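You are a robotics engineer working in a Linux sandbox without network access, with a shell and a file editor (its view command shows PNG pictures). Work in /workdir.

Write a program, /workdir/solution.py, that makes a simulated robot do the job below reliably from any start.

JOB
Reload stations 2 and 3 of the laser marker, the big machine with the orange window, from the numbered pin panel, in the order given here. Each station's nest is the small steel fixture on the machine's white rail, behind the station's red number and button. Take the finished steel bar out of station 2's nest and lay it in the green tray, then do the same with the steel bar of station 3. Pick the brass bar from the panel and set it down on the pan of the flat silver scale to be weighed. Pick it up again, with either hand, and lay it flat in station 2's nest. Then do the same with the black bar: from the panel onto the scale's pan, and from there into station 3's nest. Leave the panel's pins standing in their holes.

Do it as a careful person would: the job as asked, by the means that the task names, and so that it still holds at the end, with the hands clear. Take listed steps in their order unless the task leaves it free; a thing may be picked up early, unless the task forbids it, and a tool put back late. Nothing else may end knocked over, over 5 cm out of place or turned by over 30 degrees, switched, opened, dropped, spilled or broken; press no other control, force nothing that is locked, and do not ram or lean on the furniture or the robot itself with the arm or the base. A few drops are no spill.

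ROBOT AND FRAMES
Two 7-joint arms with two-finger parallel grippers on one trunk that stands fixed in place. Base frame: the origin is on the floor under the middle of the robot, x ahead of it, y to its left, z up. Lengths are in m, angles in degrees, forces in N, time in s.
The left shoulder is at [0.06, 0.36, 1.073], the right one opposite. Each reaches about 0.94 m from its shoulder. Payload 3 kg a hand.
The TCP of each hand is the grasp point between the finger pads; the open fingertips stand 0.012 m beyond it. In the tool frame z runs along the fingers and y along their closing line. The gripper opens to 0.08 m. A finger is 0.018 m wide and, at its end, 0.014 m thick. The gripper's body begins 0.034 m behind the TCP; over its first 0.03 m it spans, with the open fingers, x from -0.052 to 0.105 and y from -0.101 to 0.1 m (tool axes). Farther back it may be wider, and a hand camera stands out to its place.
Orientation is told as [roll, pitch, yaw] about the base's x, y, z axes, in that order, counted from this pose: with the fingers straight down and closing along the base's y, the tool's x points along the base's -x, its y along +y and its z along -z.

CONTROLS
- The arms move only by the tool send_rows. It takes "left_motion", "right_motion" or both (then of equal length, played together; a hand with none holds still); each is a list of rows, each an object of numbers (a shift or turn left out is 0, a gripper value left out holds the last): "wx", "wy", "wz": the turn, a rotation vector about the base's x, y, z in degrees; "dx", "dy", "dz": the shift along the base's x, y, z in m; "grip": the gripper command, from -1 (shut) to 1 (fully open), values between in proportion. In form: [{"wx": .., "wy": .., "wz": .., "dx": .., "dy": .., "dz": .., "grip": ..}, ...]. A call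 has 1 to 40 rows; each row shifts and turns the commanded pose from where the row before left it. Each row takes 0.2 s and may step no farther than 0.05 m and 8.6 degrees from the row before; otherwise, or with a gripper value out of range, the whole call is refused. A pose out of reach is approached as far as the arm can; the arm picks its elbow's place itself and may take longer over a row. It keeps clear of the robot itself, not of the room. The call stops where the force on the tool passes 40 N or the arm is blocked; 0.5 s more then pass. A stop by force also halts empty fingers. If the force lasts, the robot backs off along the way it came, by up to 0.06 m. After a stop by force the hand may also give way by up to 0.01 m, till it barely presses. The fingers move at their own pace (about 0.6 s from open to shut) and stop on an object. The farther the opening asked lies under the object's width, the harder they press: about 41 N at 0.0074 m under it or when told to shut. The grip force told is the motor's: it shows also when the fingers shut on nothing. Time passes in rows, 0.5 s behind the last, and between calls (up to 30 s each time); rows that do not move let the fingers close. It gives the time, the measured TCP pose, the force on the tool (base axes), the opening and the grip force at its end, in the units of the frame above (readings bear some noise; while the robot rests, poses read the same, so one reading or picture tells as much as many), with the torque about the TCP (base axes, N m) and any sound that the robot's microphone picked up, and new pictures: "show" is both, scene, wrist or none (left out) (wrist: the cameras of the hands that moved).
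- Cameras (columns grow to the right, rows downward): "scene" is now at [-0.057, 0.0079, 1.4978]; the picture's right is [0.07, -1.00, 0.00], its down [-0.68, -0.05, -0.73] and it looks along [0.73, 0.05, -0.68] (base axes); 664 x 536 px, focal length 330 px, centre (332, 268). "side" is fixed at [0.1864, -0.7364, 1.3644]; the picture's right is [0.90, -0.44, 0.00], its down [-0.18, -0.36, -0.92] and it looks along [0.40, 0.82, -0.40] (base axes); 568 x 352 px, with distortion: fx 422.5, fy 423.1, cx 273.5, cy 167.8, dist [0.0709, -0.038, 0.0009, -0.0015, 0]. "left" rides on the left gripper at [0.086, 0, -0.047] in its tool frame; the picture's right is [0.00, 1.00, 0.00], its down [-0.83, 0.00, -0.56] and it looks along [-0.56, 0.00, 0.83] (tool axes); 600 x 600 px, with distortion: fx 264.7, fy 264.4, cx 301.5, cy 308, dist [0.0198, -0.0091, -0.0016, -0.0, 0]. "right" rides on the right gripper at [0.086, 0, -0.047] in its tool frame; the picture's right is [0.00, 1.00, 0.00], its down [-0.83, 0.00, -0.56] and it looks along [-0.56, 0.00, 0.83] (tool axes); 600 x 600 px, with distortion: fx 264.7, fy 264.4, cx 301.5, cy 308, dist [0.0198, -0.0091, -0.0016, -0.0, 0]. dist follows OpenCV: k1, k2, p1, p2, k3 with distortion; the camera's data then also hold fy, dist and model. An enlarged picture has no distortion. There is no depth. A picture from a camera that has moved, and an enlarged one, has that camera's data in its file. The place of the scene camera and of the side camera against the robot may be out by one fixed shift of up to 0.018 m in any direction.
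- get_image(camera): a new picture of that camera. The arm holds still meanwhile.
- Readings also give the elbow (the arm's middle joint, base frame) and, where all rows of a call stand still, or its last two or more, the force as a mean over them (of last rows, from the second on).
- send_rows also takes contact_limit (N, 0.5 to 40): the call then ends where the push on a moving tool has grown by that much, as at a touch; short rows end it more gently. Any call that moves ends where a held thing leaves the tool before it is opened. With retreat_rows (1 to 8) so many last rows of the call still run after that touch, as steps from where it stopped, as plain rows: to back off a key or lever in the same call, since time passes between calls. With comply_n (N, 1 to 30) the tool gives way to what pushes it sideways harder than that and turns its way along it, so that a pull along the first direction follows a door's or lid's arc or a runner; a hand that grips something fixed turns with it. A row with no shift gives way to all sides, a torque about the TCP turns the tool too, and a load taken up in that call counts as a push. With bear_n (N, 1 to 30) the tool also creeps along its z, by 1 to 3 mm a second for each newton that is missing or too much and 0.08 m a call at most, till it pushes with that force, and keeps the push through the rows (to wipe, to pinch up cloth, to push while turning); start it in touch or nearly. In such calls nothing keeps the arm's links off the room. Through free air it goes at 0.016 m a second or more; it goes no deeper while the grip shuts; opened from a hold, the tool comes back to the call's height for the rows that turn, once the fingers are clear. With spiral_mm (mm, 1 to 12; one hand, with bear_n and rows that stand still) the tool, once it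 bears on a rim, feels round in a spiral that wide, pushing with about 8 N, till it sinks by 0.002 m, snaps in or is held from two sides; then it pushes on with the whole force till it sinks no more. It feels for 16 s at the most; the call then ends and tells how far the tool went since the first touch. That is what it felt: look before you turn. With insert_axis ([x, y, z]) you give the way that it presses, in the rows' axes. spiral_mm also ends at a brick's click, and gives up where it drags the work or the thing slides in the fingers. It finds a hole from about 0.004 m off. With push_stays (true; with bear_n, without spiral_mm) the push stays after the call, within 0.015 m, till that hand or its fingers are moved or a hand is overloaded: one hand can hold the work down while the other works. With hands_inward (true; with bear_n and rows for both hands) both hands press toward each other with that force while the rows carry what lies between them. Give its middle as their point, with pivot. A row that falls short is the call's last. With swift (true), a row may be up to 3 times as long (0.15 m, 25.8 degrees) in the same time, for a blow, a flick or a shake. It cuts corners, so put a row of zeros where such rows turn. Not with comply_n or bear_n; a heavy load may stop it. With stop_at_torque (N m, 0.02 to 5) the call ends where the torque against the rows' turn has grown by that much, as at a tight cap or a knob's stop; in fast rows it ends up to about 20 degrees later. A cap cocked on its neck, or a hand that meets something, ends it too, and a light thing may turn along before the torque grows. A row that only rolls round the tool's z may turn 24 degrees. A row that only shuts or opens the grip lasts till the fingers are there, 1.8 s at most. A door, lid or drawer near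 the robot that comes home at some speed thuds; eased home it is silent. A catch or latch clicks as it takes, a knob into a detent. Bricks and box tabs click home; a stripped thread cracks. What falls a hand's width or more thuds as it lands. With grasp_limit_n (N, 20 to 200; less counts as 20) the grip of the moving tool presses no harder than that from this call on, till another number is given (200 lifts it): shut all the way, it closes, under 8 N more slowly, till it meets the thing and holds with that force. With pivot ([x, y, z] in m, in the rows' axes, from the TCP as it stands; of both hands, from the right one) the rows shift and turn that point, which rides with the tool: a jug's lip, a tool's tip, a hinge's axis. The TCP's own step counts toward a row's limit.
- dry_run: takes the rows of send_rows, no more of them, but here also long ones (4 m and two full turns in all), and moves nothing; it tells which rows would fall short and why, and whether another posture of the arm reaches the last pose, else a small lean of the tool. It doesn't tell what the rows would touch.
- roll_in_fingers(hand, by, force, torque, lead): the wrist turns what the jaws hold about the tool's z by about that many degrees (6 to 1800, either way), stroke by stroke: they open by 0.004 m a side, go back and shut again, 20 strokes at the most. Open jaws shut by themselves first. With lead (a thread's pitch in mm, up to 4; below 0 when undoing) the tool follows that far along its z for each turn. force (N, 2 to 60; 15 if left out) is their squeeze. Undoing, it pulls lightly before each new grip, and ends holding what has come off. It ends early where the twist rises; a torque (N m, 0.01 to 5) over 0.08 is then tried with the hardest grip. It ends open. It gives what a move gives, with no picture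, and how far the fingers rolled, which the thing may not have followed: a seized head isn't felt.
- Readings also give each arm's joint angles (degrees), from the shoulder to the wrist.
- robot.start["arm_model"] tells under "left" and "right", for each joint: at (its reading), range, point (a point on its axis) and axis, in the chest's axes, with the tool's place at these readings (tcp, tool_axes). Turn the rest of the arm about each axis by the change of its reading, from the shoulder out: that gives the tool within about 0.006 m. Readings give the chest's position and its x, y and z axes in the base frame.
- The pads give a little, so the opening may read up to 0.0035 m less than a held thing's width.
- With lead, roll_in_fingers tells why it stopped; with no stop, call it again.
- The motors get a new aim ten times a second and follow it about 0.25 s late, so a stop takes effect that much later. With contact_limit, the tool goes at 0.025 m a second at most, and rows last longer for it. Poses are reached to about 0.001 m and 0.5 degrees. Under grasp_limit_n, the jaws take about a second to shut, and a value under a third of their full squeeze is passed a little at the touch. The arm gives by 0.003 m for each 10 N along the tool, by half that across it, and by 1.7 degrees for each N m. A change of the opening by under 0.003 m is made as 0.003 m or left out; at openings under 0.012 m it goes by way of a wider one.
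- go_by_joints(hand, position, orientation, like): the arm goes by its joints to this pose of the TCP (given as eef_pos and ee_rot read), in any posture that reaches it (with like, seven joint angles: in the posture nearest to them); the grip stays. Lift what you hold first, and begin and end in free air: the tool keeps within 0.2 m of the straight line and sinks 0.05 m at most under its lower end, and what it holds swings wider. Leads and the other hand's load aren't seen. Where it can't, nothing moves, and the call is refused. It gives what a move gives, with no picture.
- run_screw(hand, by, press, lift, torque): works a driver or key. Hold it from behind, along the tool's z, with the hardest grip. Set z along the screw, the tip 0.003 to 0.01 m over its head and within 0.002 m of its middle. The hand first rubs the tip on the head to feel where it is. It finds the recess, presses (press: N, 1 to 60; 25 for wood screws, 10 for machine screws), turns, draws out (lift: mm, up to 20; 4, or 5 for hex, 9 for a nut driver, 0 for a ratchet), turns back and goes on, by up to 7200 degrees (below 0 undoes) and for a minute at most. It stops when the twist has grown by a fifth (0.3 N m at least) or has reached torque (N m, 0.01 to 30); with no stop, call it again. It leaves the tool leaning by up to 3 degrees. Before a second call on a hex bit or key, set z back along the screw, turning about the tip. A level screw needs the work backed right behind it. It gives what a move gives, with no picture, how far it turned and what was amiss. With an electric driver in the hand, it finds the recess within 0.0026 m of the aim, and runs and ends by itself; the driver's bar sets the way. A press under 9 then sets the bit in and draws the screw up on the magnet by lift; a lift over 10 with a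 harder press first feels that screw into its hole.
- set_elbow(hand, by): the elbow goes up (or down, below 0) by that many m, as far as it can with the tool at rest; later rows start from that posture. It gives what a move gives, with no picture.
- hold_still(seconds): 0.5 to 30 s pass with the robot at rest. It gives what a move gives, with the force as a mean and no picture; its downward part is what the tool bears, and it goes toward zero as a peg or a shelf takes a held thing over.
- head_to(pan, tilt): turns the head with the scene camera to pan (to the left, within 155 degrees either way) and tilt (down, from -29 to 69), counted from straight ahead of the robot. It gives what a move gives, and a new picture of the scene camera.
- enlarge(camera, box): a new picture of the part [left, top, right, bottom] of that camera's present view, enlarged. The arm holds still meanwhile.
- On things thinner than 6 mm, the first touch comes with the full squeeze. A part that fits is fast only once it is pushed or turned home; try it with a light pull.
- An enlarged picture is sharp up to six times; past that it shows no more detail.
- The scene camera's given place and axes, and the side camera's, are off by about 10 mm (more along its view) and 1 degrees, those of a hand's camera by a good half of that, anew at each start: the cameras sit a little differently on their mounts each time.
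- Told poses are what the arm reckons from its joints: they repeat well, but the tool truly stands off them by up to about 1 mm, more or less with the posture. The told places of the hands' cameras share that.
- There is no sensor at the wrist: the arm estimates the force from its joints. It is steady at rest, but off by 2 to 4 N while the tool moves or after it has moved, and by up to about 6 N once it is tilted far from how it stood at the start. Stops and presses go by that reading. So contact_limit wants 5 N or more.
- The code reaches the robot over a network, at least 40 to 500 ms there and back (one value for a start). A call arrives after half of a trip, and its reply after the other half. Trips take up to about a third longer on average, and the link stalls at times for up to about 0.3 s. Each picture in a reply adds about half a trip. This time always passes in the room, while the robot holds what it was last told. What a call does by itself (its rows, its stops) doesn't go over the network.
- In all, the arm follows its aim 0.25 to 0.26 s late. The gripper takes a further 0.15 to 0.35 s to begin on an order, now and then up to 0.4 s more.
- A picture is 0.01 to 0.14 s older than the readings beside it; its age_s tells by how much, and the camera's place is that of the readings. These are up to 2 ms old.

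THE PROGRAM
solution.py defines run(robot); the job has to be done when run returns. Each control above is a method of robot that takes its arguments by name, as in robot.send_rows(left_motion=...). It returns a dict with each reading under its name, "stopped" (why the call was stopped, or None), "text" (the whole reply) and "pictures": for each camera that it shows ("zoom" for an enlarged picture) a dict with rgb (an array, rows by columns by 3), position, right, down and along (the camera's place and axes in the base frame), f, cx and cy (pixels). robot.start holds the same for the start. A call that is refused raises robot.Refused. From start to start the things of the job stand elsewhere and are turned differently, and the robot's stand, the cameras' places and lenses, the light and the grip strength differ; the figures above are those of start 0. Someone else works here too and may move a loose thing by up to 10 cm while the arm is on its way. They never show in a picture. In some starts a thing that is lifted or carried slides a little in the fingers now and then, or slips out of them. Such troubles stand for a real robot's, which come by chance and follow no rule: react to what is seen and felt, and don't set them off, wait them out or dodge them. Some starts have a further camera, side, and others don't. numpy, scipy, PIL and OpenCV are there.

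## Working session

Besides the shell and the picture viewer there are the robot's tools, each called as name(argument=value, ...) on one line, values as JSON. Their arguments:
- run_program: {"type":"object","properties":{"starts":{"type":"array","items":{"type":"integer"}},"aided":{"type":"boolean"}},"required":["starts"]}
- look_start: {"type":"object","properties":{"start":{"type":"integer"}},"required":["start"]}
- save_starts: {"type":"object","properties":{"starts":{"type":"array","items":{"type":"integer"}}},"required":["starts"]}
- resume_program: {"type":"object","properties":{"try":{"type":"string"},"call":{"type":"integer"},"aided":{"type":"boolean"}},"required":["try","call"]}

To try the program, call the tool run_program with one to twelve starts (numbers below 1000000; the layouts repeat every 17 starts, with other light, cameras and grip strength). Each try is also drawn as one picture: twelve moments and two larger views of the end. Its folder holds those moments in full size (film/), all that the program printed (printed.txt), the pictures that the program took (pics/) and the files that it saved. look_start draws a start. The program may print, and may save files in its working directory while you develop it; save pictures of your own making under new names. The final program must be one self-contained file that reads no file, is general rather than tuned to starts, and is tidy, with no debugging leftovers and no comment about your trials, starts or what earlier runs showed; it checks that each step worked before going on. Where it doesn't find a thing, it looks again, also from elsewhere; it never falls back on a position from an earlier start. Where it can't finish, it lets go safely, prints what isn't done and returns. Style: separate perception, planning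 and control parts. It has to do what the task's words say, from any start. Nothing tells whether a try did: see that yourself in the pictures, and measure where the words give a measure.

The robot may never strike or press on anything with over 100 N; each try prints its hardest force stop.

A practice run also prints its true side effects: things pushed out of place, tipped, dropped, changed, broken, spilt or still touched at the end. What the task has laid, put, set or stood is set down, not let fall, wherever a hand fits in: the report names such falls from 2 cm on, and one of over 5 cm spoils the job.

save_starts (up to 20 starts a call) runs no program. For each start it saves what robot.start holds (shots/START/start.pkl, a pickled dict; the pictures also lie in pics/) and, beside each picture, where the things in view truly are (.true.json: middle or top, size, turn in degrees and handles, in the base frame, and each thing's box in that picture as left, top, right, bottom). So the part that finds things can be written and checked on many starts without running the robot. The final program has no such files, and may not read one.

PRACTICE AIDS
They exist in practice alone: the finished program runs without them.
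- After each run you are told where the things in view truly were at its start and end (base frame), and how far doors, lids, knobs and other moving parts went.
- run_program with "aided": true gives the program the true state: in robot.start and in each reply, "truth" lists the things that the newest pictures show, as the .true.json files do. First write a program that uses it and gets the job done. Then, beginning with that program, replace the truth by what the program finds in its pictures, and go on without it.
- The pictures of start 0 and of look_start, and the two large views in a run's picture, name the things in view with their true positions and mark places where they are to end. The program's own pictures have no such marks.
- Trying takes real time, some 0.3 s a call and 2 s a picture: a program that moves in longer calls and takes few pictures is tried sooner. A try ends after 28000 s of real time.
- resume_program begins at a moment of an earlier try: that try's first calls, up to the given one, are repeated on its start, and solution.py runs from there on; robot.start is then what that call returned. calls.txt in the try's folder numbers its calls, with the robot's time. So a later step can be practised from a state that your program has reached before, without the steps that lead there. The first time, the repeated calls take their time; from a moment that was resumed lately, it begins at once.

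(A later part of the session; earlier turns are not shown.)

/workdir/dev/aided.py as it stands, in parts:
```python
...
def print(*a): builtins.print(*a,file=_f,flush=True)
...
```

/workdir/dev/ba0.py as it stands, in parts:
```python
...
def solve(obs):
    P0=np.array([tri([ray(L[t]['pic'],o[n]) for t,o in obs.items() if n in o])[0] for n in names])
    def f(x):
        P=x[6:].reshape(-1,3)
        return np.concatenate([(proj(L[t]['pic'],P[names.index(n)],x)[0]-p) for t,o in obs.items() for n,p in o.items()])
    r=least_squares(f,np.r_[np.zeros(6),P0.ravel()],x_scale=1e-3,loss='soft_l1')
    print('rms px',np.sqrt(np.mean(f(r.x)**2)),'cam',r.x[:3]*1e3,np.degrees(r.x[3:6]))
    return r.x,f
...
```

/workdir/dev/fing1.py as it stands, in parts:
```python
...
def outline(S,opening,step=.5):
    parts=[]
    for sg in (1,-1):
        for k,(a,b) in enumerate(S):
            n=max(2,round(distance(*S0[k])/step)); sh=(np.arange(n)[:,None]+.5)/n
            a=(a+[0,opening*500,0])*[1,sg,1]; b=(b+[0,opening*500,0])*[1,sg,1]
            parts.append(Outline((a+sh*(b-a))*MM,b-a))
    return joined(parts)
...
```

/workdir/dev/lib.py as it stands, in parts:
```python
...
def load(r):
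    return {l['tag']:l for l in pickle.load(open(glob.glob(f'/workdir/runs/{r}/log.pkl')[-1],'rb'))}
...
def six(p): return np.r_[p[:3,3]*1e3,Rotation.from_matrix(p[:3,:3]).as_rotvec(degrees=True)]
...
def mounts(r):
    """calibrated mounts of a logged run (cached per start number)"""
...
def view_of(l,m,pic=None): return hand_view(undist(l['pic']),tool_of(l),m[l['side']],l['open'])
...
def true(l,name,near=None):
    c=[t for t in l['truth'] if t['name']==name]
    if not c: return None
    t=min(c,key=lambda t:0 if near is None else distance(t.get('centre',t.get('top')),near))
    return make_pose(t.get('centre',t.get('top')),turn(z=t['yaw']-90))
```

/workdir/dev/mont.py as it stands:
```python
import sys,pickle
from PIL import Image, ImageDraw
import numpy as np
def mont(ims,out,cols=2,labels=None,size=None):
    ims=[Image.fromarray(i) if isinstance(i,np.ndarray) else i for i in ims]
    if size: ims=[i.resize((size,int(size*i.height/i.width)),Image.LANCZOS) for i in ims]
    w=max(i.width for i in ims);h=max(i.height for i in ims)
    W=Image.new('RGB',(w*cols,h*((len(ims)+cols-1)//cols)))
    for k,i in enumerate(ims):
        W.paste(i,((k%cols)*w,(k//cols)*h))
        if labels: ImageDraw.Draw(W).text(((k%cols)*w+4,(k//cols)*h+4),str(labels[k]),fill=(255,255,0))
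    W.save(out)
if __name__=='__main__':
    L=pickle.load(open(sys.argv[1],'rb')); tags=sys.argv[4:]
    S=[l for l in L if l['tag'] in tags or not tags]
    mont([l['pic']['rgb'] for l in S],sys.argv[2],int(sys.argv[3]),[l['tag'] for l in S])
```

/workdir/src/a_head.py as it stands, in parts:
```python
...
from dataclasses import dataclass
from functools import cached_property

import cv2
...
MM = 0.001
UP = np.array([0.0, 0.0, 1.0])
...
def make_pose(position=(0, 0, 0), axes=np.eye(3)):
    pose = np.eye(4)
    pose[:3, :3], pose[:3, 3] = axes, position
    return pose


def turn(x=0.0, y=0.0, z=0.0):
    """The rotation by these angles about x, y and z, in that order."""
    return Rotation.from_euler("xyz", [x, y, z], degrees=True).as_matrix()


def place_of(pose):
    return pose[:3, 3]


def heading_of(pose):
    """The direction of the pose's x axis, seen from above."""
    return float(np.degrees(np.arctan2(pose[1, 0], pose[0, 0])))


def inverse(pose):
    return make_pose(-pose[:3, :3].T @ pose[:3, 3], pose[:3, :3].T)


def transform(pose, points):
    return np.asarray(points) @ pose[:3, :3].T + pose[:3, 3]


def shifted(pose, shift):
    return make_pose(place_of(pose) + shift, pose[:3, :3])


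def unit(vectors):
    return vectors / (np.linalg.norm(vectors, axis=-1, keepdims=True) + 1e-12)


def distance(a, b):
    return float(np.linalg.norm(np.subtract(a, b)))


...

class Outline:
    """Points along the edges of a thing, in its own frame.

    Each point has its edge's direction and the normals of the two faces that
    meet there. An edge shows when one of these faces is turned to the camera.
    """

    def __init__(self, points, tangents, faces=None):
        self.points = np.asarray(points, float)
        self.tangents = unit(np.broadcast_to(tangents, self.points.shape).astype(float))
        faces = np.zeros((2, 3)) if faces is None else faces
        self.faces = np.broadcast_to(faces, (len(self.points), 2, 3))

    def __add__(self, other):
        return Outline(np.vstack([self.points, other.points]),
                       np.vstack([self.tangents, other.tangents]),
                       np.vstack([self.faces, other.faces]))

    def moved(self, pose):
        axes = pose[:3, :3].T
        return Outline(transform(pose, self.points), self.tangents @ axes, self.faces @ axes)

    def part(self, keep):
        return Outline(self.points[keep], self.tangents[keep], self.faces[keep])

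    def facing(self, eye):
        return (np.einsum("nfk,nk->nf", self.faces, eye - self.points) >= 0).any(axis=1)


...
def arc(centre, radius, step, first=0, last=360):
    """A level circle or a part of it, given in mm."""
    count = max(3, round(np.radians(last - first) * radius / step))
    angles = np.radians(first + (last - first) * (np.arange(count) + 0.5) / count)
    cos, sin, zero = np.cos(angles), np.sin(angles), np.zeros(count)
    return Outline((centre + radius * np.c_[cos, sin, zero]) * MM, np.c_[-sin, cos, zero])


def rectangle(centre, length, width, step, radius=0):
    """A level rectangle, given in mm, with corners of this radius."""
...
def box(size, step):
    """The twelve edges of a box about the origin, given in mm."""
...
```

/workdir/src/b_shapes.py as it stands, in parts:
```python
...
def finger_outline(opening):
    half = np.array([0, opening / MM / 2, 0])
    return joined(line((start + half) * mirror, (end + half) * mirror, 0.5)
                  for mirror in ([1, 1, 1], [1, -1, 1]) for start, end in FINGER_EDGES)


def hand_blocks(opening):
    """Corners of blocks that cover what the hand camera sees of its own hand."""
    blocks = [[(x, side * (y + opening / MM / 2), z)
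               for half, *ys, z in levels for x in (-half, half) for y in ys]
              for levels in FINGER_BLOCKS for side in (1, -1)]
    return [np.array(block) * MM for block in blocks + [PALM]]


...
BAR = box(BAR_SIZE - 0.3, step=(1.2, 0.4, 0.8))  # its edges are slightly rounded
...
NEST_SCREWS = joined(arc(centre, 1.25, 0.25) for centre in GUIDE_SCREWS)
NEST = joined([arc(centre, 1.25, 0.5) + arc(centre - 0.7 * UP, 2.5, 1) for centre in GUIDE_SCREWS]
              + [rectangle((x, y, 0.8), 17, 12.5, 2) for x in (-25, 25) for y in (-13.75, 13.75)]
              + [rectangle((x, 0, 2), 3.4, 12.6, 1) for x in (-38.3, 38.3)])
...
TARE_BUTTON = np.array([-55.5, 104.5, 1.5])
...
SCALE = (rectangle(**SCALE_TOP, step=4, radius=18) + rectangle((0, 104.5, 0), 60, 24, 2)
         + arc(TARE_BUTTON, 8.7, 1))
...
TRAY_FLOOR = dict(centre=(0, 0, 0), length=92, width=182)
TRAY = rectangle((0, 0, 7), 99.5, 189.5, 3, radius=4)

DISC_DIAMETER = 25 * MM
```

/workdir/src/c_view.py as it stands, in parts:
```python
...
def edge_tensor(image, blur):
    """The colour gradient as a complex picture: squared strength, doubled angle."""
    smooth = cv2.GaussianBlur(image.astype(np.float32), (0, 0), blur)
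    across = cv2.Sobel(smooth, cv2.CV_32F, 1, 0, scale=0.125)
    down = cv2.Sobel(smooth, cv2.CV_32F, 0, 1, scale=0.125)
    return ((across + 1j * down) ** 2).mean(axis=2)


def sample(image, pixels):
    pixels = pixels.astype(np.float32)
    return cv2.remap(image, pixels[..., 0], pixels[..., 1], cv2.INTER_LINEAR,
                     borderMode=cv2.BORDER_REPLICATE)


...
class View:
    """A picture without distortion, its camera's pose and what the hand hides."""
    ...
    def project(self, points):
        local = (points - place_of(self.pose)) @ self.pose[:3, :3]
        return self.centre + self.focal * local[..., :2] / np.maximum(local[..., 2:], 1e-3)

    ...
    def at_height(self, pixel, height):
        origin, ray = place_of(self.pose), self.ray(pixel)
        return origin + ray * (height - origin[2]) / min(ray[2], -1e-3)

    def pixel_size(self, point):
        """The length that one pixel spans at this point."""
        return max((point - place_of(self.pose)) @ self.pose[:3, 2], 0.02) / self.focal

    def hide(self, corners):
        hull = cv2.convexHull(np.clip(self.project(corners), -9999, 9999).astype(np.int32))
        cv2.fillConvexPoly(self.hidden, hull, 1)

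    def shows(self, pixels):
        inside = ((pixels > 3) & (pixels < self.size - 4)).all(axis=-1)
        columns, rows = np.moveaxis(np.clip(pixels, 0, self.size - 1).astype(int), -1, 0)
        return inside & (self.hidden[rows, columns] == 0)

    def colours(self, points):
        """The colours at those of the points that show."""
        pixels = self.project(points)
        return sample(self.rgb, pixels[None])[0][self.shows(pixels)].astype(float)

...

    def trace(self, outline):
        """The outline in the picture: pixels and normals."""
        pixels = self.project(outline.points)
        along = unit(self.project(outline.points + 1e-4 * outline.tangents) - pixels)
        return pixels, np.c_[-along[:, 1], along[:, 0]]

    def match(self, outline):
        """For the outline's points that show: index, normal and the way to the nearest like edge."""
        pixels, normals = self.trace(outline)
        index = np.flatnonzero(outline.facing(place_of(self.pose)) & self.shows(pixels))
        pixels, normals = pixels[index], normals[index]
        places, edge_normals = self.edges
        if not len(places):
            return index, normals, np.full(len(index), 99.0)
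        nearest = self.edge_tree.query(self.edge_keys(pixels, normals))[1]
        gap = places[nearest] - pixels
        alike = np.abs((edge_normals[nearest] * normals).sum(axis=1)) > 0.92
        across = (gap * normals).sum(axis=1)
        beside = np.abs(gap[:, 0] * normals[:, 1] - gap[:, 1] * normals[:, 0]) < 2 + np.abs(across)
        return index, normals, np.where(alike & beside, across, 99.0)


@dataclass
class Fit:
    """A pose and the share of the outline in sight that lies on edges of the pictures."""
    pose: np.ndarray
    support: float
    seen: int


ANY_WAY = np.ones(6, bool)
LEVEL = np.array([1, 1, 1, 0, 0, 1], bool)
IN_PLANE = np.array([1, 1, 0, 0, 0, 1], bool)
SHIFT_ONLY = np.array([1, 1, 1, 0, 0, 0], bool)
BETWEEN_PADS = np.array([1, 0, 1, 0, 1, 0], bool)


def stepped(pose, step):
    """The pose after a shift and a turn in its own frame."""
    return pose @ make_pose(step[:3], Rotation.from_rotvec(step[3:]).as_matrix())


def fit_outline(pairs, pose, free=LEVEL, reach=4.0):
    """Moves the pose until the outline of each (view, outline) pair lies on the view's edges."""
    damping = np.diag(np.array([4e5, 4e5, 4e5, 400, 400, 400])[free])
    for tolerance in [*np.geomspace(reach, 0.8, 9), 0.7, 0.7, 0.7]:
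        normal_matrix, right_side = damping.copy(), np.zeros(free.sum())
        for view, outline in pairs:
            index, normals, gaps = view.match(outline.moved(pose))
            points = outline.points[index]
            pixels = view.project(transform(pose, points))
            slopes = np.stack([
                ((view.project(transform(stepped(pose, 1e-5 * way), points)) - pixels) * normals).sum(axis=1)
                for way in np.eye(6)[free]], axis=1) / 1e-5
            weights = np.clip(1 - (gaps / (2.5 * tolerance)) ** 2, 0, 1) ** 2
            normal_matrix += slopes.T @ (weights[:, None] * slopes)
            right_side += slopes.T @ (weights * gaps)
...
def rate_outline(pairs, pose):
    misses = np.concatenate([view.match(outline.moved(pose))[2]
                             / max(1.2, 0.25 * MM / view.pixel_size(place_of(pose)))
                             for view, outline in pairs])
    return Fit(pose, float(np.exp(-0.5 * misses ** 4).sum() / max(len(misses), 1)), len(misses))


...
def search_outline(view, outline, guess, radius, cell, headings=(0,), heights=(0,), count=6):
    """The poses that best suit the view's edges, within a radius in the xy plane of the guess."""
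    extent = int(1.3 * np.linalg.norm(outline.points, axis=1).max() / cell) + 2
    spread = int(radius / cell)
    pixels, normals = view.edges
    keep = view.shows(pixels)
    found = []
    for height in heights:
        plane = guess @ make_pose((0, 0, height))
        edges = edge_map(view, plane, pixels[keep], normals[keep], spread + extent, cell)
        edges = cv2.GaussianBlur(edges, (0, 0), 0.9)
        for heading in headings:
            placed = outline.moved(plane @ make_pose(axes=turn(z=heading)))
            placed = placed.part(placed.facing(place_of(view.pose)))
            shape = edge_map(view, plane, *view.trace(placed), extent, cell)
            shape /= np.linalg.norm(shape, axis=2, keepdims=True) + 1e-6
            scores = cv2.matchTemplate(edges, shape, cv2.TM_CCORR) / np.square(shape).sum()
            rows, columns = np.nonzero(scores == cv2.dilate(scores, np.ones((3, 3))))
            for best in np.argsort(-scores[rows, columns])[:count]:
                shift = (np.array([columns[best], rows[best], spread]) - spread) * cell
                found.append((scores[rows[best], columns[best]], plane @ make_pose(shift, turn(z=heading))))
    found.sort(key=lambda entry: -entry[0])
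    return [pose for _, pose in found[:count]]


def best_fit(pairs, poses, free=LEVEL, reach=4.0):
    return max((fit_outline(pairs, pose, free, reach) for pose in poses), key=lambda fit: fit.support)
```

```bash
cd /workdir; python3 - <<'E'
s=open('src/b_shapes.py').read()
s=s.replace("DISC_DIAMETER = 25 * MM\n",'''
@dataclass
class Row:
    """A row of red number discs, each beside the place of a bar."""
    diameter: float
    pitch: tuple    # from one bar's place to that of the next number
    offset: tuple   # from a bar's place to its disc


RAIL = Row(27.0, (-250.0, 0, 0), (40.4, 72.5, -34.5))
PANEL = Row(25.6, (0, 71.3, 0), (-59.5, 0, -3.0))

# The digits 1 to 5 as printed on the discs. A cell is 0.09 of the disc's radius.
DIGITS = """
..........  ..........  ..........  ..........  ..........
.....##...  ...####...  ...####...  ....####..  ..######..
...####...  ..######..  ..######..  ...#####..  .#######..
..#####...  .########.  .########.  ...#####..  .######...
..#####...  .###..###.  .###..###.  ..##.###..  .###......
....###...  .###..###.  ......###.  ..##.###..  .######...
....###...  .....####.  ....####..  ..##.###..  .#######..
....###...  .....###..  ....###...  .###.###..  .###.####.
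....###...  ....####..  ....####..  .##..###..  ......###.
....###...  ...####...  ......###.  .##..###..  ......###.
....###...  ...###....  .###..###.  .########.  .###..###.
....###...  ..###.....  .###..###.  .########.  .###..###.
....###...  .#######..  .########.  .########.  .########.
....###...  .########.  ..######..  .....###..  ..######..
....###...  .########.  ...####...  .....###..  ...####...
..........  ..........  ..........  ..........  ..........
"""


''')
open('src/b_shapes.py','w').write(s)
E
cat > src/d_find.py <<'E'
# ----------------------------------------------------------------------------
# Perception: the things
# ----------------------------------------------------------------------------

def find_camera_mount(shots, told_mount):
    """The hand camera's pose in the tool frame, from (picture, opening) shots of the fingers."""
    pairs = [(View(picture, told_mount), finger_outline(opening)) for picture, opening in shots]
    plane = make_pose(axes=told_mount[:3, :3])
    view, fingers = pairs[-1]
    poses = search_outline(view, fingers.moved(inverse(plane)), plane, 20 * MM, 0.8 * MM,
                           heights=np.arange(-27, 28, 3) * MM)
    poses = [fit_outline(pairs[-1:], pose @ inverse(plane), ANY_WAY, 6).pose for pose in poses]
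    fit = best_fit(pairs, poses, ANY_WAY)
    return inverse(fit.pose) @ told_mount if fit.support > 0.7 else None


def hand_view(picture, tool, mount, opening):
    view = View(picture, tool @ mount)
    for block in hand_blocks(opening):
        view.hide(transform(tool, block))
    return view


@dataclass
class Disc:
    """A red number disc: its number, the ray to it and the angle that it spans."""
    number: int
    origin: np.ndarray
    ray: np.ndarray
    span: float

    def place(self, row):
        return self.origin + self.ray * row.diameter * MM / self.span


def redness(rgb):
    rgb = cv2.GaussianBlur(rgb.astype(np.float32), (0, 0), 0.7)
    return rgb[..., 0] - rgb[..., 1:].mean(axis=2)


def oval_blobs(mask):
    """Contour, centre and axes of those blobs of a mask that are nearly ellipses."""
    for contour in cv2.findContours(mask.astype(np.uint8), cv2.RETR_EXTERNAL, cv2.CHAIN_APPROX_NONE)[0]:
        if len(contour) >= 16:
            centre, axes, _ = cv2.fitEllipse(contour)
            if min(axes) > 0.35 * max(axes) and 0.8 < cv2.contourArea(contour) / (np.pi / 4 * np.prod(axes)) < 1.1:
                yield contour[:, 0].astype(float), np.array(centre), axes


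def find_red_spots(view):
    """Pixels at which a number disc may lie."""
    red, spots = redness(view.rgb), []
    for level in (90, 60, 35, 22):
        mask = cv2.morphologyEx((red > level).astype(np.uint8), cv2.MORPH_CLOSE, np.ones((3, 3)))
        for _, centre, axes in oval_blobs(mask):
            depth = RAIL.diameter * MM * view.focal / max(axes)
            if 0.15 < depth < 0.7 and view.shows(centre) and all(distance(centre, s) > 6 for s in spots):
                spots.append(centre)
    return spots


def read_digit(paleness_at):
    """The digit on a disc, or None. The function gives the paleness at points of the unit circle."""
    def standard(values):
        return unit(values - values.mean(axis=-1, keepdims=True))

    cells = np.array([[list(digit) for digit in text.split()] for text in DIGITS.strip().split("\n")]) == "#"
    shapes = standard(np.array([cv2.GaussianBlur(cells[:, k].astype(float), (0, 0), 0.5).ravel() for k in range(5)]))
    grid = 0.09 * np.dstack(np.meshgrid(np.arange(10) - 4.5, np.arange(16) - 7.5)).reshape(-1, 2)
    turned = np.array([grid @ turn(z=angle)[:2, :2] for angle in range(0, 360, 4)])
    likeness = (standard(paleness_at(turned)) @ shapes.T).max(axis=0)
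    second, best = np.sort(likeness)[-2:]
    return int(likeness.argmax()) + 1 if best > 0.75 and best > second + 0.06 else None


def read_disc(view, pixel):
    """The number disc at this pixel of an enlarged view, or None."""
    red = redness(view.rgb)
    column, row = np.clip(pixel, 30, view.size - 31).astype(int)
    level = np.percentile(red[row - 30:row + 30, column - 30:column + 30], 80)
    for contour, centre, axes in oval_blobs(red > 0.5 * (level + max(np.median(red), 0))):
        if level < 20 or distance(centre, pixel) > 0.3 * min(axes):
            continue
        origin, ray = place_of(view.pose), view.ray(centre)
        across = unit(np.cross(view.pose[:3, 1], ray))
        plane = np.array([across, np.cross(ray, across)])
        rays = np.array([view.ray(point) for point in contour])
        rim = rays @ plane.T / (rays @ ray)[:, None]
        middle, spans, angle = (np.array(part) for part in cv2.fitEllipse(rim.astype(np.float32) * 1000))
        middle, stretch = middle / 1000, turn(z=angle)[:2, :2] * spans / 2000
        if np.linalg.norm(np.linalg.solve(stretch, (rim - middle).T), axis=0).std() > 0.025:
            continue
        number = read_digit(lambda points: -sample(
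            red, view.project(origin + ray + (points @ stretch.T + middle) @ plane)))
        if number:
            return Disc(number, origin, ray, spans.max() / 1000 + 1 / view.focal)
    return None


def find_row(discs, row):
    """The places of the bars along a row, as {number: pose}, and the numbers that were read."""
    numbers = np.array([disc.number for disc in discs])
    places = np.array([disc.place(row) for disc in discs])
    pitch, members = np.multiply(row.pitch, MM), []
    for a, b in zip(*np.nonzero(numbers[:, None] < numbers)):
        step = (places[b] - places[a]) / (numbers[b] - numbers[a])
        level = abs(places[b, 2] - places[a, 2]) < 0.02
        if level and abs(np.linalg.norm(step) / np.linalg.norm(pitch) - 1) < 0.08:
            misses = np.linalg.norm(places[a] + np.outer(numbers - numbers[a], step) - places, axis=1)
            members = max(members, list(np.flatnonzero(misses < 0.02)), key=len)
    if not members:
        return {}, set()
    step, first = np.polyfit(numbers[members], places[members], 1)
    heading = np.degrees(np.arctan2(step[1], step[0]) - np.arctan2(pitch[1], pitch[0]))
    middle = numbers[members].mean()
    frame = make_pose(first + middle * step, turn(z=heading)) @ make_pose(np.multiply(row.offset, -MM))
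    return ({number: frame @ make_pose((number - middle) * pitch) for number in range(1, 6)},
            set(numbers[members].tolist()))


def find_nest(view, guess, radius):
    """The nest's pose near a guess, from its outline and at last from its four screws, or None."""
    poses = [guess]
    if radius > 2 * MM:
        heights = np.arange(-radius, radius + MM, 3 * MM)
        poses = search_outline(view, NEST, guess, radius, MM, (-3, 0, 3), heights)
    rough = best_fit([(view, NEST)], poses, LEVEL, 5)
    fit = fit_outline([(view, NEST_SCREWS)], rough.pose, LEVEL, 3)
    all_four = fit.seen > 0.85 * len(NEST_SCREWS.points)
    return fit.pose if all_four and rough.support > 0.45 and fit.support > 0.7 else None


def grid_points(centre, length, width, count=9):
    """Points all over a level rectangle that is given in mm."""
    shares = np.linspace(-0.5, 0.5, count)
    return np.array([np.add(centre, (a * length, b * width, 0)) for a in shares for b in shares]) * MM


def greenness(rgb):
    rgb = np.asarray(rgb, float)
    return (rgb[..., 1] - np.maximum(rgb[..., 0], rgb[..., 2])) / (rgb[..., 1] + 20)


def well_seen(fit, outline, share, support):
    return fit.seen > share * len(outline.points) and fit.support > support


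def find_tray(view, level, leeway):
    """The green tray's pose, with its floor within the leeway of this level, or None."""
    count, _, stats, centres = cv2.connectedComponentsWithStats((greenness(view.rgb) > 0.12).astype(np.uint8))
    if count < 2:
        return None
    guess = make_pose(view.at_height(centres[1 + stats[1:, cv2.CC_STAT_AREA].argmax()], level))
    poses = search_outline(view, TRAY, guess, 0.06 + leeway, 3 * MM, range(0, 180, 3), spaced(leeway, 0.012))
    fit = best_fit([(view, TRAY)], poses, LEVEL if leeway else IN_PLANE)
    floor = view.colours(transform(fit.pose, grid_points(**TRAY_FLOOR)))
    return fit.pose if well_seen(fit, TRAY, 0.6, 0.45) and np.mean(greenness(floor) > 0.1) > 0.6 else None


def find_scale(view, guess, radius, leeway, swing=180):
    """The scale's pose within a radius, a leeway in height and a swing in heading, or None."""
    poses = search_outline(view, SCALE, guess, radius, 4 * MM, spaced(swing, 4), spaced(leeway, 0.015))
    fit = best_fit([(view, SCALE)], poses, LEVEL if leeway else IN_PLANE)
    return fit.pose if well_seen(fit, SCALE, 0.6, 0.55) else None


E
python3 - <<'E'
s=open('/workdir/src/a_head.py').read()
s=s.replace('''class Outline:''','''def spaced(limit, step):
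    """Values from -limit to limit, with zero among them."""
    count = round(limit / step)
    return np.arange(-count, count + 1) * step


class Outline:''')
open('/workdir/src/a_head.py','w').write(s)
s=open('/workdir/src/d_find.py').read()
s=s.replace("""        heights = np.arange(-radius, radius + MM, 3 * MM)
        poses = search_outline(view, NEST, guess, radius, MM, (-3, 0, 3), heights)""","""        poses = search_outline(view, NEST, guess, radius, MM, (-3, 0, 3), spaced(radius, 3 * MM))""").replace("heights=np.arange(-27, 28, 3) * MM","heights=spaced(27 * MM, 3 * MM)")
open('/workdir/src/d_find.py','w').write(s)
E
cat > dev/t4.py <<'E'
from lib import *
import lib,time
ws=well_seen; last=[None]
def spy(fit,o,a,b): last[0]=(round(fit.seen/len(o.points),2),round(fit.support,2)); return ws(fit,o,a,b)
lib.well_seen=spy
def err(T,p,sym=360):
    if p is None: return 'None'
    e=six(inverse(make_pose(place_of(T),turn(z=45)))@p); e[5]=(e[5]+sym/2)%sym-sym/2; return str(e[[0,1,2,5]].round(0))
for r in sorted(glob.glob('runs/009_*')):
    L=load(r[5:]); m=mounts(r); D=[]; s=L['start_scene']
    for t in ('right_disc2_0','right_disc3_0','right_disc2_1','right_disc3_1'):
        v=view_of(L[t],m); j=int(t[10]); N=shifted(true(s,f'station {["two","three"][j-2]} nest'),.003*UP)
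        D.append(read_disc(v,v.project(transform(N,[.0404,.0725,-.0345]))))
    v=view_of(L['left_panel'],m); B=true(s,'brass bar')
    D+=[read_disc(v,v.project(transform(B,[-.0595,(j-4)*.0713,-.003]))) for j in range(1,6)]
    print(r,[d and d.number for d in D]); D=[d for d in D if d]
    a,n=find_row(D,RAIL); b,n2=find_row(D,PANEL); print('  rail',n,err(N,a.get(3)),'panel',n2,err(B,b.get(4)))
    for t in ('right_scan1','right_scan2','left_scan0'):
        v=view_of(L[t],m); t0=time.time()
        p=find_tray(v,.89,.06); s1=last[0]; t1=time.time(); q=find_scale(v,make_pose(v.at_height(v.centre-[0,50],.89)),.3,.06)
        print('  ',t,'tray',err(true(s,'done tray'),p,180),s1,'scale',err(true(s,'parts scale pan'),q),last[0],round(t1-t0,1),round(time.time()-t1,1))
E
python3 dev/t4.py
```

```text
runs/009_start0 [2, 3, 2, 3, None, None, None, 4, 5]
  rail {2, 3} [-0.  0. -4.  0.] panel {4, 5} [ 0. -0.  1.  0.]
   right_scan1 tray None (0.76, 0.59) scale None (0.79, 0.48) 2.3 4.0
   right_scan2 tray [ -0.  -1. -16.   0.] (1.0, 0.96) scale [-2. -1. -1.  0.] (1.0, 0.89) 2.2 3.7
   left_scan0 tray [-22.  -4. -27.   0.] (0.75, 0.98) scale [1. 1. 2. 0.] (1.0, 0.88) 2.1 3.9
runs/009_start11 [2, 3, 2, 3, None, None, 3, 4, 5]
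  rail {2, 3} [-0.  0. -3. -0.] panel {3, 4, 5} [ 1. -1. -1.  0.]
   right_scan1 tray [ -4.   8. -22.  -0.] (0.64, 0.97) scale [-2.  0.  0.  0.] (1.0, 0.88) 2.2 3.7
   right_scan2 tray [-2. -1. -6.  0.] (1.0, 0.96) scale [-2. -1. -2.  0.] (0.98, 0.9) 2.2 3.9
   left_scan0 tray None (0.56, 0.97) scale [-4. -4. -7.  1.] (1.0, 0.88) 2.1 3.9
runs/009_start12 [2, 3, 2, 3, None, None, 3, 4, 5]
  rail {2, 3} [ 0.  0. -4. -0.] panel {3, 4, 5} [-1.  1.  3.  0.]
   right_scan1 tray None (0.66, 0.66) scale None (0.79, 0.44) 2.1 3.7
   right_scan2 tray [-1. -1. -4. -0.] (1.0, 0.97) scale [-2. -2. -1.  0.] (1.0, 0.91) 2.1 3.9
   left_scan0 tray [-1.  1. -0. -0.] (0.85, 0.96) scale [-0.  1.  4. -0.] (1.0, 0.86) 2.1 3.8
runs/009_start13 [2, 3, 2, 3, None, 2, 3, 4, 5]
  rail {2, 3} [ 0.  1. -3. -0.] panel {2, 3, 4, 5} [ 1. -0. -2. -0.]
   right_scan1 tray None (0.82, 0.63) scale None (1.0, 0.44) 2.1 4.0
   right_scan2 tray [-1. -1. -3. -0.] (1.0, 0.97) scale [-2. -2.  1.  0.] (1.0, 0.85) 2.2 4.1
   left_scan0 tray None (1.0, 0.63) scale [-3.  1. -3. -1.] (1.0, 0.86) 2.2 4.1
runs/009_start14 [2, 3, 2, 3, 1, None, None, 4, 5]
  rail {2, 3} [ 1. -0. -3. -0.] panel {1, 4, 5} [ 2. -2. -4. -1.]
   right_scan1 tray None (0.73, 0.63) scale None (0.35, 0.83) 2.3 4.3
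   right_scan2 tray [-2. -1. -4. -0.] (1.0, 0.95) scale [-1. -1.  1. -0.] (1.0, 0.88) 2.3 4.3
   left_scan0 tray [1. 1. 2. 0.] (0.66, 0.96) scale [ 1.  1.  2. -0.] (1.0, 0.86) 2.4 4.7
runs/009_start3 [2, 3, 2, 3, None, None, 3, 4, 5]
  rail {2, 3} [ 1. -1. -3.  0.] panel {3, 4, 5} [-0.  0.  1.  0.]
   right_scan1 tray None (0.59, 0.67) scale None (0.38, 0.59) 2.6 4.2
   right_scan2 tray [  3.  -0. -14.   0.] (1.0, 0.96) scale [-1. -1.  1.  0.] (1.0, 0.92) 2.4 4.6
   left_scan0 tray [0. 1. 2. 0.] (0.82, 0.98) scale [-0.  0.  2. -0.] (1.0, 0.88) 2.5 4.5
runs/009_start6 [2, 3, 2, 3, None, None, 3, 4, 5]
  rail {2, 3} [-0. -0. -3. -0.] panel {3, 4, 5} [ 0.  0. -1. -0.]
   right_scan1 tray None (0.82, 0.62) scale [  22. -596.   -9.   89.] (0.89, 0.63) 2.5 4.6
   right_scan2 tray [-1. -1. -4. -0.] (1.0, 0.96) scale [ 1.  0. -3.  0.] (1.0, 0.83) 2.5 4.4
   left_scan0 tray [2. 2. 3. 0.] (0.61, 0.98) scale [1. 0. 2. 0.] (1.0, 0.83) 2.4 4.6
runs/009_start9 [2, 3, 2, 3, None, None, None, 4, 5]
  rail {2, 3} [ 0.  1. -3. -0.] panel {4, 5} [ 0. -0.  0.  0.]
   right_scan1 tray None (0.47, 0.93) scale [ 1.  2. -2.  0.] (0.8, 0.95) 2.6 4.6
   right_scan2 tray [  0.   5. -19.  -1.] (1.0, 0.94) scale [-2. -0.  1. -0.] (0.98, 0.89) 2.5 4.5
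   left_scan0 tray [ 0.  1.  0. -0.] (0.82, 0.96) scale [ 0.  2.  3. -0.] (1.0, 0.86) 2.6 4.3
```

```bash
cd /workdir; df -h /workdir | tail -1; du -sh runs; python3 - <<'E'
s=open('src/b_shapes.py').read()
s=s.replace("TRAY = rectangle((0, 0, 7), 99.5, 189.5, 3, radius=4)","TRAY = box(np.array([99.5, 189.5, 11.0]), step=(3, 3, 20)).moved(make_pose(1.5 * MM * UP))").replace("(40.4, 72.5, -34.5)","(40.4, 72.5, -37.5)")
open('src/b_shapes.py','w').write(s)
s=open('src/a_head.py').read()
s=s.replace('''        return (np.einsum("nfk,nk->nf", self.faces, eye - self.points) >= 0).any(axis=1)
''','''        """For each point, how many of its two faces are turned to the eye."""
        return (np.einsum("nfk,nk->nf", self.faces, eye - self.points) >= 0).sum(axis=1)
''')
open('src/a_head.py','w').write(s)
s=open('src/c_view.py').read()
s=s.replace("np.flatnonzero(outline.facing(place_of(self.pose)) & self.shows(pixels))","np.flatnonzero(self.faces(outline) & self.shows(pixels))").replace("placed.part(placed.facing(place_of(view.pose)))","placed.part(view.faces(placed))")
s=s.replace('''    def trace(self, outline):''','''    def faces(self, outline):
        return outline.facing(place_of(self.pose)) > 0

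    def trace(self, outline):''')
s=s.replace('''@dataclass
class Fit:''','''class MaskView(View):
    """A view of one colour alone, in which a thing shows only by its silhouette."""

    def __init__(self, view, mask):
        vars(self).update({name: vars(view)[name] for name in ("pose", "focal", "centre", "size", "hidden")})
        self.rgb = 255 * mask[..., None].astype(np.uint8)

    def faces(self, outline):
        return outline.facing(place_of(self.pose)) == 1


@dataclass
class Fit:''')
s=s.replace("cv2.GaussianBlur(image.astype(np.float32), (0, 0), blur)","np.atleast_3d(cv2.GaussianBlur(image.astype(np.float32), (0, 0), blur))").replace("return ((across + 1j * down) ** 2).mean(axis=2)","return np.atleast_3d((across + 1j * down) ** 2).mean(axis=2)")
s=s.replace("np.atleast_3d(cv2.GaussianBlur(image.astype(np.float32), (0, 0), blur))","cv2.GaussianBlur(image.astype(np.float32), (0, 0), blur)")
open('src/c_view.py','w').write(s)
s=open('src/d_find.py').read()
s=s[:s.index('def find_tray')]+'''def find_tray(view, level, leeway):
    """The green tray's pose, with its floor within the leeway of this level, or None."""
    count, labels, stats, centres = cv2.connectedComponentsWithStats((greenness(view.rgb) > 0.14).astype(np.uint8))
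    if count < 2:
        return None
    largest = 1 + stats[1:, cv2.CC_STAT_AREA].argmax()
    green, guess = MaskView(view, labels == largest), make_pose(view.at_height(centres[largest], level))
    poses = search_outline(green, TRAY, guess, 0.06 + leeway, 3 * MM, range(0, 180, 3), spaced(leeway, 0.012))
    fit = best_fit([(green, TRAY)], poses, LEVEL if leeway else IN_PLANE)
    floor = view.colours(transform(fit.pose, grid_points(**TRAY_FLOOR)))
    return fit.pose if well_seen(fit, TRAY, 0.35, 0.5) and np.mean(greenness(floor) > 0.1) > 0.6 else None


def find_scale(view, guess, radius, leeway, swing=180):
    """The scale's pose within a radius, a leeway in height and a swing in heading, or None."""
    poses = search_outline(view, SCALE, guess, radius, 4 * MM, spaced(swing, 4), spaced(leeway, 0.015))
    fit = best_fit([(view, SCALE)], poses, LEVEL if leeway else IN_PLANE)
    button = rate_outline([(view, arc(TARE_BUTTON, 8.7, 1))], fit.pose)
    return fit.pose if well_seen(fit, SCALE, 0.6, 0.6) and button.seen and button.support > 0.3 else None


def looks_like(view, pose, metal):
    """Whether the top of a bar at this pose has the colour of that metal."""
    colours = view.colours(transform(pose, grid_points((0, 0, 3), 60, 5, 5)))
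    if len(colours) < 8:
        return False
    red, green, blue = np.median(colours, axis=0)
    yellow = (min(red, green) - blue) / (green + 20) > 0.15
    if metal == "brass":
        return yellow
    return not yellow and greenness([red, green, blue]) < 0.14 and (metal == "steel" or green < 130)


def find_bar(view, metal, guess, radius, leeway=0.0, swing=90, shape=BAR, others=()):
    """The fit of a bar of this metal near a guess, but not at the other bars' places, or None."""
    def fits_in(pose):
        return (abs(place_of(inverse(guess) @ pose)[2]) < leeway + 2 * MM and looks_like(view, pose, metal)
                and all(distance(place_of(pose), place) > 12 * MM for place in others))

    cell = max(0.8 * MM, 1.5 * view.pixel_size(place_of(guess)), radius / 100)
    poses = search_outline(view, shape, guess, radius, cell, spaced(swing, 3), spaced(leeway, 2 * cell), 150)
    fits = [fit_outline([(view, shape)], pose, LEVEL if leeway else IN_PLANE)
            for pose in islice(filter(fits_in, poses), 8)]
    return max((fit for fit in fits if well_seen(fit, shape, 0.25, 0.5) and fits_in(fit.pose)),
               key=lambda fit: fit.support, default=None)


'''
open('src/d_find.py','w').write(s)
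s=open('src/a_head.py').read()
s=s.replace("from functools import cached_property\n","from functools import cached_property, partial\nfrom itertools import islice\n")
open('src/a_head.py','w').write(s)
E
cat > dev/t4.py <<'E'
from lib import *
import lib,time
ws=well_seen; last=[None]
def spy(fit,o,a,b): last[0]=(round(fit.seen/len(o.points),2),round(fit.support,2)); return ws(fit,o,a,b)
lib.well_seen=spy
def err(T,p,sym=360):
    if p is None: return 'None'
    e=six(inverse(make_pose(place_of(T),turn(z=45)))@p); e[5]=(e[5]+sym/2)%sym-sym/2; return str(e[[0,1,2,5]].round(0))
for r in sorted(glob.glob('runs/009_*')):
    L=load(r[5:]); m=mounts(r); s=L['start_scene']; o=r[9:]
    for t in ('right_scan2','left_scan0'):
        v=view_of(L[t],m); p=find_tray(v,.89,.06); o+=f" {err(true(s,'done tray'),p,180)} {last[0]}"
    print(o)
for r in sorted(glob.glob('runs/007_*')):
    L=load(r[5:]); m=mounts(r); s=L['start_scene']; o=r[9:]
    for t in ('s2_put0_far','s3_put0_far'):
        if t in L: v=view_of(L[t],m); p=find_tray(v,.882,.012); o+=f" {err(true(s,'done tray'),p,180)} {last[0]}"
    for t in ('braL_put0_far','blaL_put0_far'):
        if t in L: v=view_of(L[t],m); T=true(s,'parts scale pan'); p=find_scale(v,make_pose(place_of(T)+[.02,.01,.003],turn(z=50)),.12,.015,30); o+=f" S{err(T,p)} {last[0]}"
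    print(o)
E
python3 dev/t4.py
cat > dev/t5.py <<'E'
from lib import *
import time
R={}
for r in sorted(glob.glob('runs/007_*')):
    Ls=pickle.load(open(r+'/log.pkl','rb')); m=mounts(r)
    for l in Ls:
        t=l['tag']
        if t[:3] not in('bra','bla','s2_','s3_'): continue
        metal,name={'bra':('brass','brass bar'),'bla':('black','black aluminium bar')}.get(t[:3],('steel','steel bar'))
        k=t.split('_')[-1]; kind=t[:4]+('pick' if 'pick' in t else 'put')+k
        T=true(l,name,l['p'])
        if T is None or distance(place_of(T),l['p'])>.2: continue
        v=view_of(l,m); t0=time.time(); g=make_pose(place_of(T)+[.002,-.002,.001],turn(z=heading_of(T)+2))
        if k=='far' and 'pick' in t and metal!='steel': f=find_bar(v,metal,shifted(g,[.03,.03,0]),.13)
        elif k in('hover','after') and l['open']>.02: f=find_bar(v,metal,g,.008,.003,6)
        else: continue
        e=np.full(5,np.nan) if f is None else np.r_[six(inverse(T)@f.pose)[[0,1,2]],(heading_of(f.pose)-heading_of(T)+90)%180-90,f.support]
        col=np.median(v.colours(transform(T,grid_points((0,0,3),60,5,5))),0)
        R.setdefault(kind,[]).append(np.r_[e,col[1],(min(col[:2])-col[2])/(col[1]+20),time.time()-t0])
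        if f is None or abs(e[:3]).max()>3: print(r,t,e,col)
for k,a in R.items(): a=np.array(a); print(k.ljust(14),len(a),np.nanmin(a,0),np.nanmax(a,0))
E
python3 dev/t5.py
```

```text
/dev/vda        252G  3.1G   79G   4% /
1.6G	runs
start0 [-1.  0.  0.  0.] (0.49, 0.96) [-3.  0. -3.  0.] (0.35, 0.8)
start11 [-1.  0. -1.  0.] (0.49, 0.95) None (0.28, 0.73)
start12 [-1. -1. -0. -0.] (0.5, 0.94) [-3.  1. -1.  0.] (0.43, 0.8)
start13 [-0.  1. -0.  0.] (0.5, 0.95) None (0.22, 0.62)
start14 [-1. -0. -1. -0.] (0.49, 0.96) None (0.34, 0.75)
start3 [ 0.  0.  0. -0.] (0.5, 0.96) [-1.  1.  1.  0.] (0.41, 0.8)
start6 [-0.  2. -6. -0.] (0.5, 0.95) None (0.32, 0.74)
start9 [-0.  1.  1. -0.] (0.49, 0.97) [-4.  1. -3. -0.] (0.41, 0.82)
start1 [ 1.  0. -1.  0.] (0.5, 0.9) S[-1. -1. -1. -0.] (1.0, 0.8) S[ 0. -1. -1.  1.] (1.0, 0.8)
start10 [ 1.  0. -1. -0.] (0.5, 0.92) [ 0.  1. -1. -0.] (0.5, 0.95) S[ 1. -1. -1.  1.] (1.0, 0.8) S[ 1. -1. -1.  1.] (1.0, 0.79)
start13 [ 1. -0. -1.  0.] (0.5, 0.9) [-0.  0. -1.  0.] (0.5, 0.92) S[-0. -1. -1.  0.] (1.0, 0.78) S[-2. -1. -0. -0.] (1.0, 0.69)
start15
start16 [ 1.  0. -1.  0.] (0.5, 0.94) [ 0. -0. -1. -0.] (0.5, 0.96) S[-1.  1. -0. -1.] (1.0, 0.79) S[-1.  0.  0. -1.] (1.0, 0.74)
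start2 [ 0.  0. -1.  0.] (0.5, 0.91) [ 0. -0. -1.  0.] (0.5, 0.96) S[-0. -0. -1.  1.] (1.0, 0.77) S[-1. -0. -1.  0.] (1.0, 0.78)
start4 [ 0. -1. -2. -0.] (0.5, 0.95) [ 0. -0. -1. -0.] (0.5, 0.95) S[-2.  0.  1. -1.] (1.0, 0.69) S[-1.  0.  0. -1.] (1.0, 0.7)
start5 [ 1. -1. -1.  0.] (0.5, 0.94) [ 0. -0. -1.  0.] (0.5, 0.94) S[ 0.  1. -1. -0.] (1.0, 0.8) S[-0.  1. -2. -0.] (1.0, 0.82)
start7 [1. 0. 0. 0.] (0.5, 0.94) [ 1. -1. -0. -0.] (0.5, 0.95) S[ 0. -0. -1.  1.] (1.0, 0.77) S[ 0. -0. -1.  1.] (1.0, 0.77)
start8 [ 1. -0. -1. -0.] (0.5, 0.93) [ 0. -0. -1.  0.] (0.5, 0.94) S[-2. -1.  1.  0.] (1.0, 0.72) S[-2. -1.  1. -0.] (1.0, 0.69)
runs/007_start1 s3_pick0_hover [ 5.9   0.06 -2.69  0.12  0.83] [225. 226. 224.]
runs/007_start1 braL_pick0_far [nan nan nan nan nan] [255. 255. 232.]
runs/007_start1 braR_put0_after [ 7.06  0.02 -1.77 -0.27  0.79] [253. 233. 140.]
runs/007_start1 blaR_pick0_hover [nan nan nan nan nan] [nan nan nan]
runs/007_start10 braL_pick0_far [nan nan nan nan nan] [255. 254. 233.]
runs/007_start10 braR_put0_after [ 6.91  0.23 -2.55 -0.12  0.8 ] [255. 241. 144.]
runs/007_start10 blaR_pick0_hover [nan nan nan nan nan] [nan nan nan]
runs/007_start10 blaR_put0_after [-3.82 -0.31  2.47 -0.14  0.9 ] [81. 85. 84.]
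runs/007_start13 blaR_pick0_hover [nan nan nan nan nan] [nan nan nan]
runs/007_start13 blaR_put0_after [-3.44 -0.4   1.58  0.05  0.91] [70. 76. 78.]
runs/007_start15 s2_pick1_hover [nan nan nan nan nan] [87. 81. 84.]
runs/007_start16 blaR_pick0_hover [nan nan nan nan nan] [nan nan nan]
runs/007_start4 braL_pick0_far [nan nan nan nan nan] [255. 255. 254.]
runs/007_start4 blaR_put0_after [-6.   -0.36 -0.58 -0.09  0.78] [78. 80. 84.]
runs/007_start5 blaR_put0_after [-4.68  0.12  2.29  0.67  0.86] [87. 91. 94.]
runs/007_start7 s3_pick0_hover [ 4.68 -0.1  -1.59 -0.    0.84] [239. 246. 251.]
runs/007_start7 braL_pick0_far [nan nan nan nan nan] [255. 255. 235.]
runs/007_start8 braL_pick0_far [nan nan nan nan nan] [255. 255. 255.]
runs/007_start8 braR_put0_after [ 6.22 -0.09 -1.61 -0.17  0.82] [239. 215. 129.]
s2_ppickhover  11 [-0.57 -0.93 -1.12 -0.5   0.85 81.   -0.2   0.21] [  1.2    1.38   0.31  -0.3    0.98 250.    -0.01   0.25]
s2_pputafter   9 [ -1.13  -0.74  -1.05  -0.31   0.74 214.    -0.05   0.19] [  0.55   1.11   0.17   0.44   0.96 255.     0.     0.22]
s3_ppickhover  11 [ -1.03  -0.63  -2.69  -0.49   0.82 218.    -0.05   0.2 ] [  5.9    0.58  -0.13   0.31   0.95 250.     0.01   0.24]
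s3_pputafter   9 [ -0.69  -0.79  -2.98  -0.2    0.76 237.    -0.01   0.19] [  2.73   0.59   0.77   0.25   0.95 255.     0.     0.23]
braLpickfar    9 [ -1.21  -0.2    1.     0.07   0.82 222.     0.     0.59] [ -0.74   0.7    1.     0.22   0.92 255.     0.22   0.68]
braLpickhover  9 [ -1.58  -0.91  -0.68  -0.41   0.82 191.     0.27   0.19] [ -0.03   0.94   0.59   0.23   0.94 255.     0.4    0.22]
braLputafter   9 [ -0.76  -0.68  -1.09  -0.2    0.83 162.     0.37   0.2 ] [  0.31   0.96  -0.43   0.86   0.97 239.     0.43   0.24]
braRpickfar    9 [ -1.49  -0.84   1.    -0.43   0.72 230.     0.19   0.6 ] [  0.34   0.5    1.     0.4    0.93 255.     0.31   0.71]
braRpickhover  9 [ -1.02  -0.68  -1.14  -0.39   0.82 136.     0.37   0.18] [  0.11   1.12   1.23   0.45   0.95 166.     0.42   0.22]
braRputafter   9 [ -1.19  -0.39  -2.55  -0.57   0.65 190.     0.36   0.2 ] [  7.06   1.37   1.05   0.14   0.94 253.     0.4    0.24]
blaLpickfar    9 [-1.63 -0.58  1.   -0.09  0.79 77.   -0.14  0.56] [  0.1    1.14   1.     0.26   0.88 111.    -0.02   0.72]
blaLpickhover  9 [-1.24 -0.67 -0.68 -0.19  0.89 67.   -0.12  0.19] [ 0.11  0.48  0.84  0.14  0.97 92.   -0.01  0.23]
blaLputafter   9 [-1.09 -0.44 -0.71 -0.01  0.92 51.   -0.1   0.18] [ 0.79  1.09  0.44  0.59  0.97 79.   -0.01  0.24]
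blaRpickfar    14 [-2.34 -1.02  1.   -0.42  0.8  50.   -0.11  0.6 ] [  0.11   0.7    1.     0.57   0.97 109.    -0.03   0.73]
blaRpickhover  13 [-1.71 -0.62 -0.97 -0.43  0.88 33.   -0.08  0.15] [ 0.72  0.39  0.88  0.69  0.95 81.   -0.01  0.25]
blaRputafter   9 [-6.   -0.6  -0.58 -0.57  0.78 76.   -0.1   0.21] [  0.46   0.66   2.47   0.67   0.91 101.    -0.03   0.24]
numpy/_core/fromnumeric.py:3860: RuntimeWarning: Mean of empty slice.
  return _methods._mean(a, axis=axis, dtype=dtype,
numpy/_core/_methods.py:136: RuntimeWarning: invalid value encountered in divide
  ret = um.true_divide(
```

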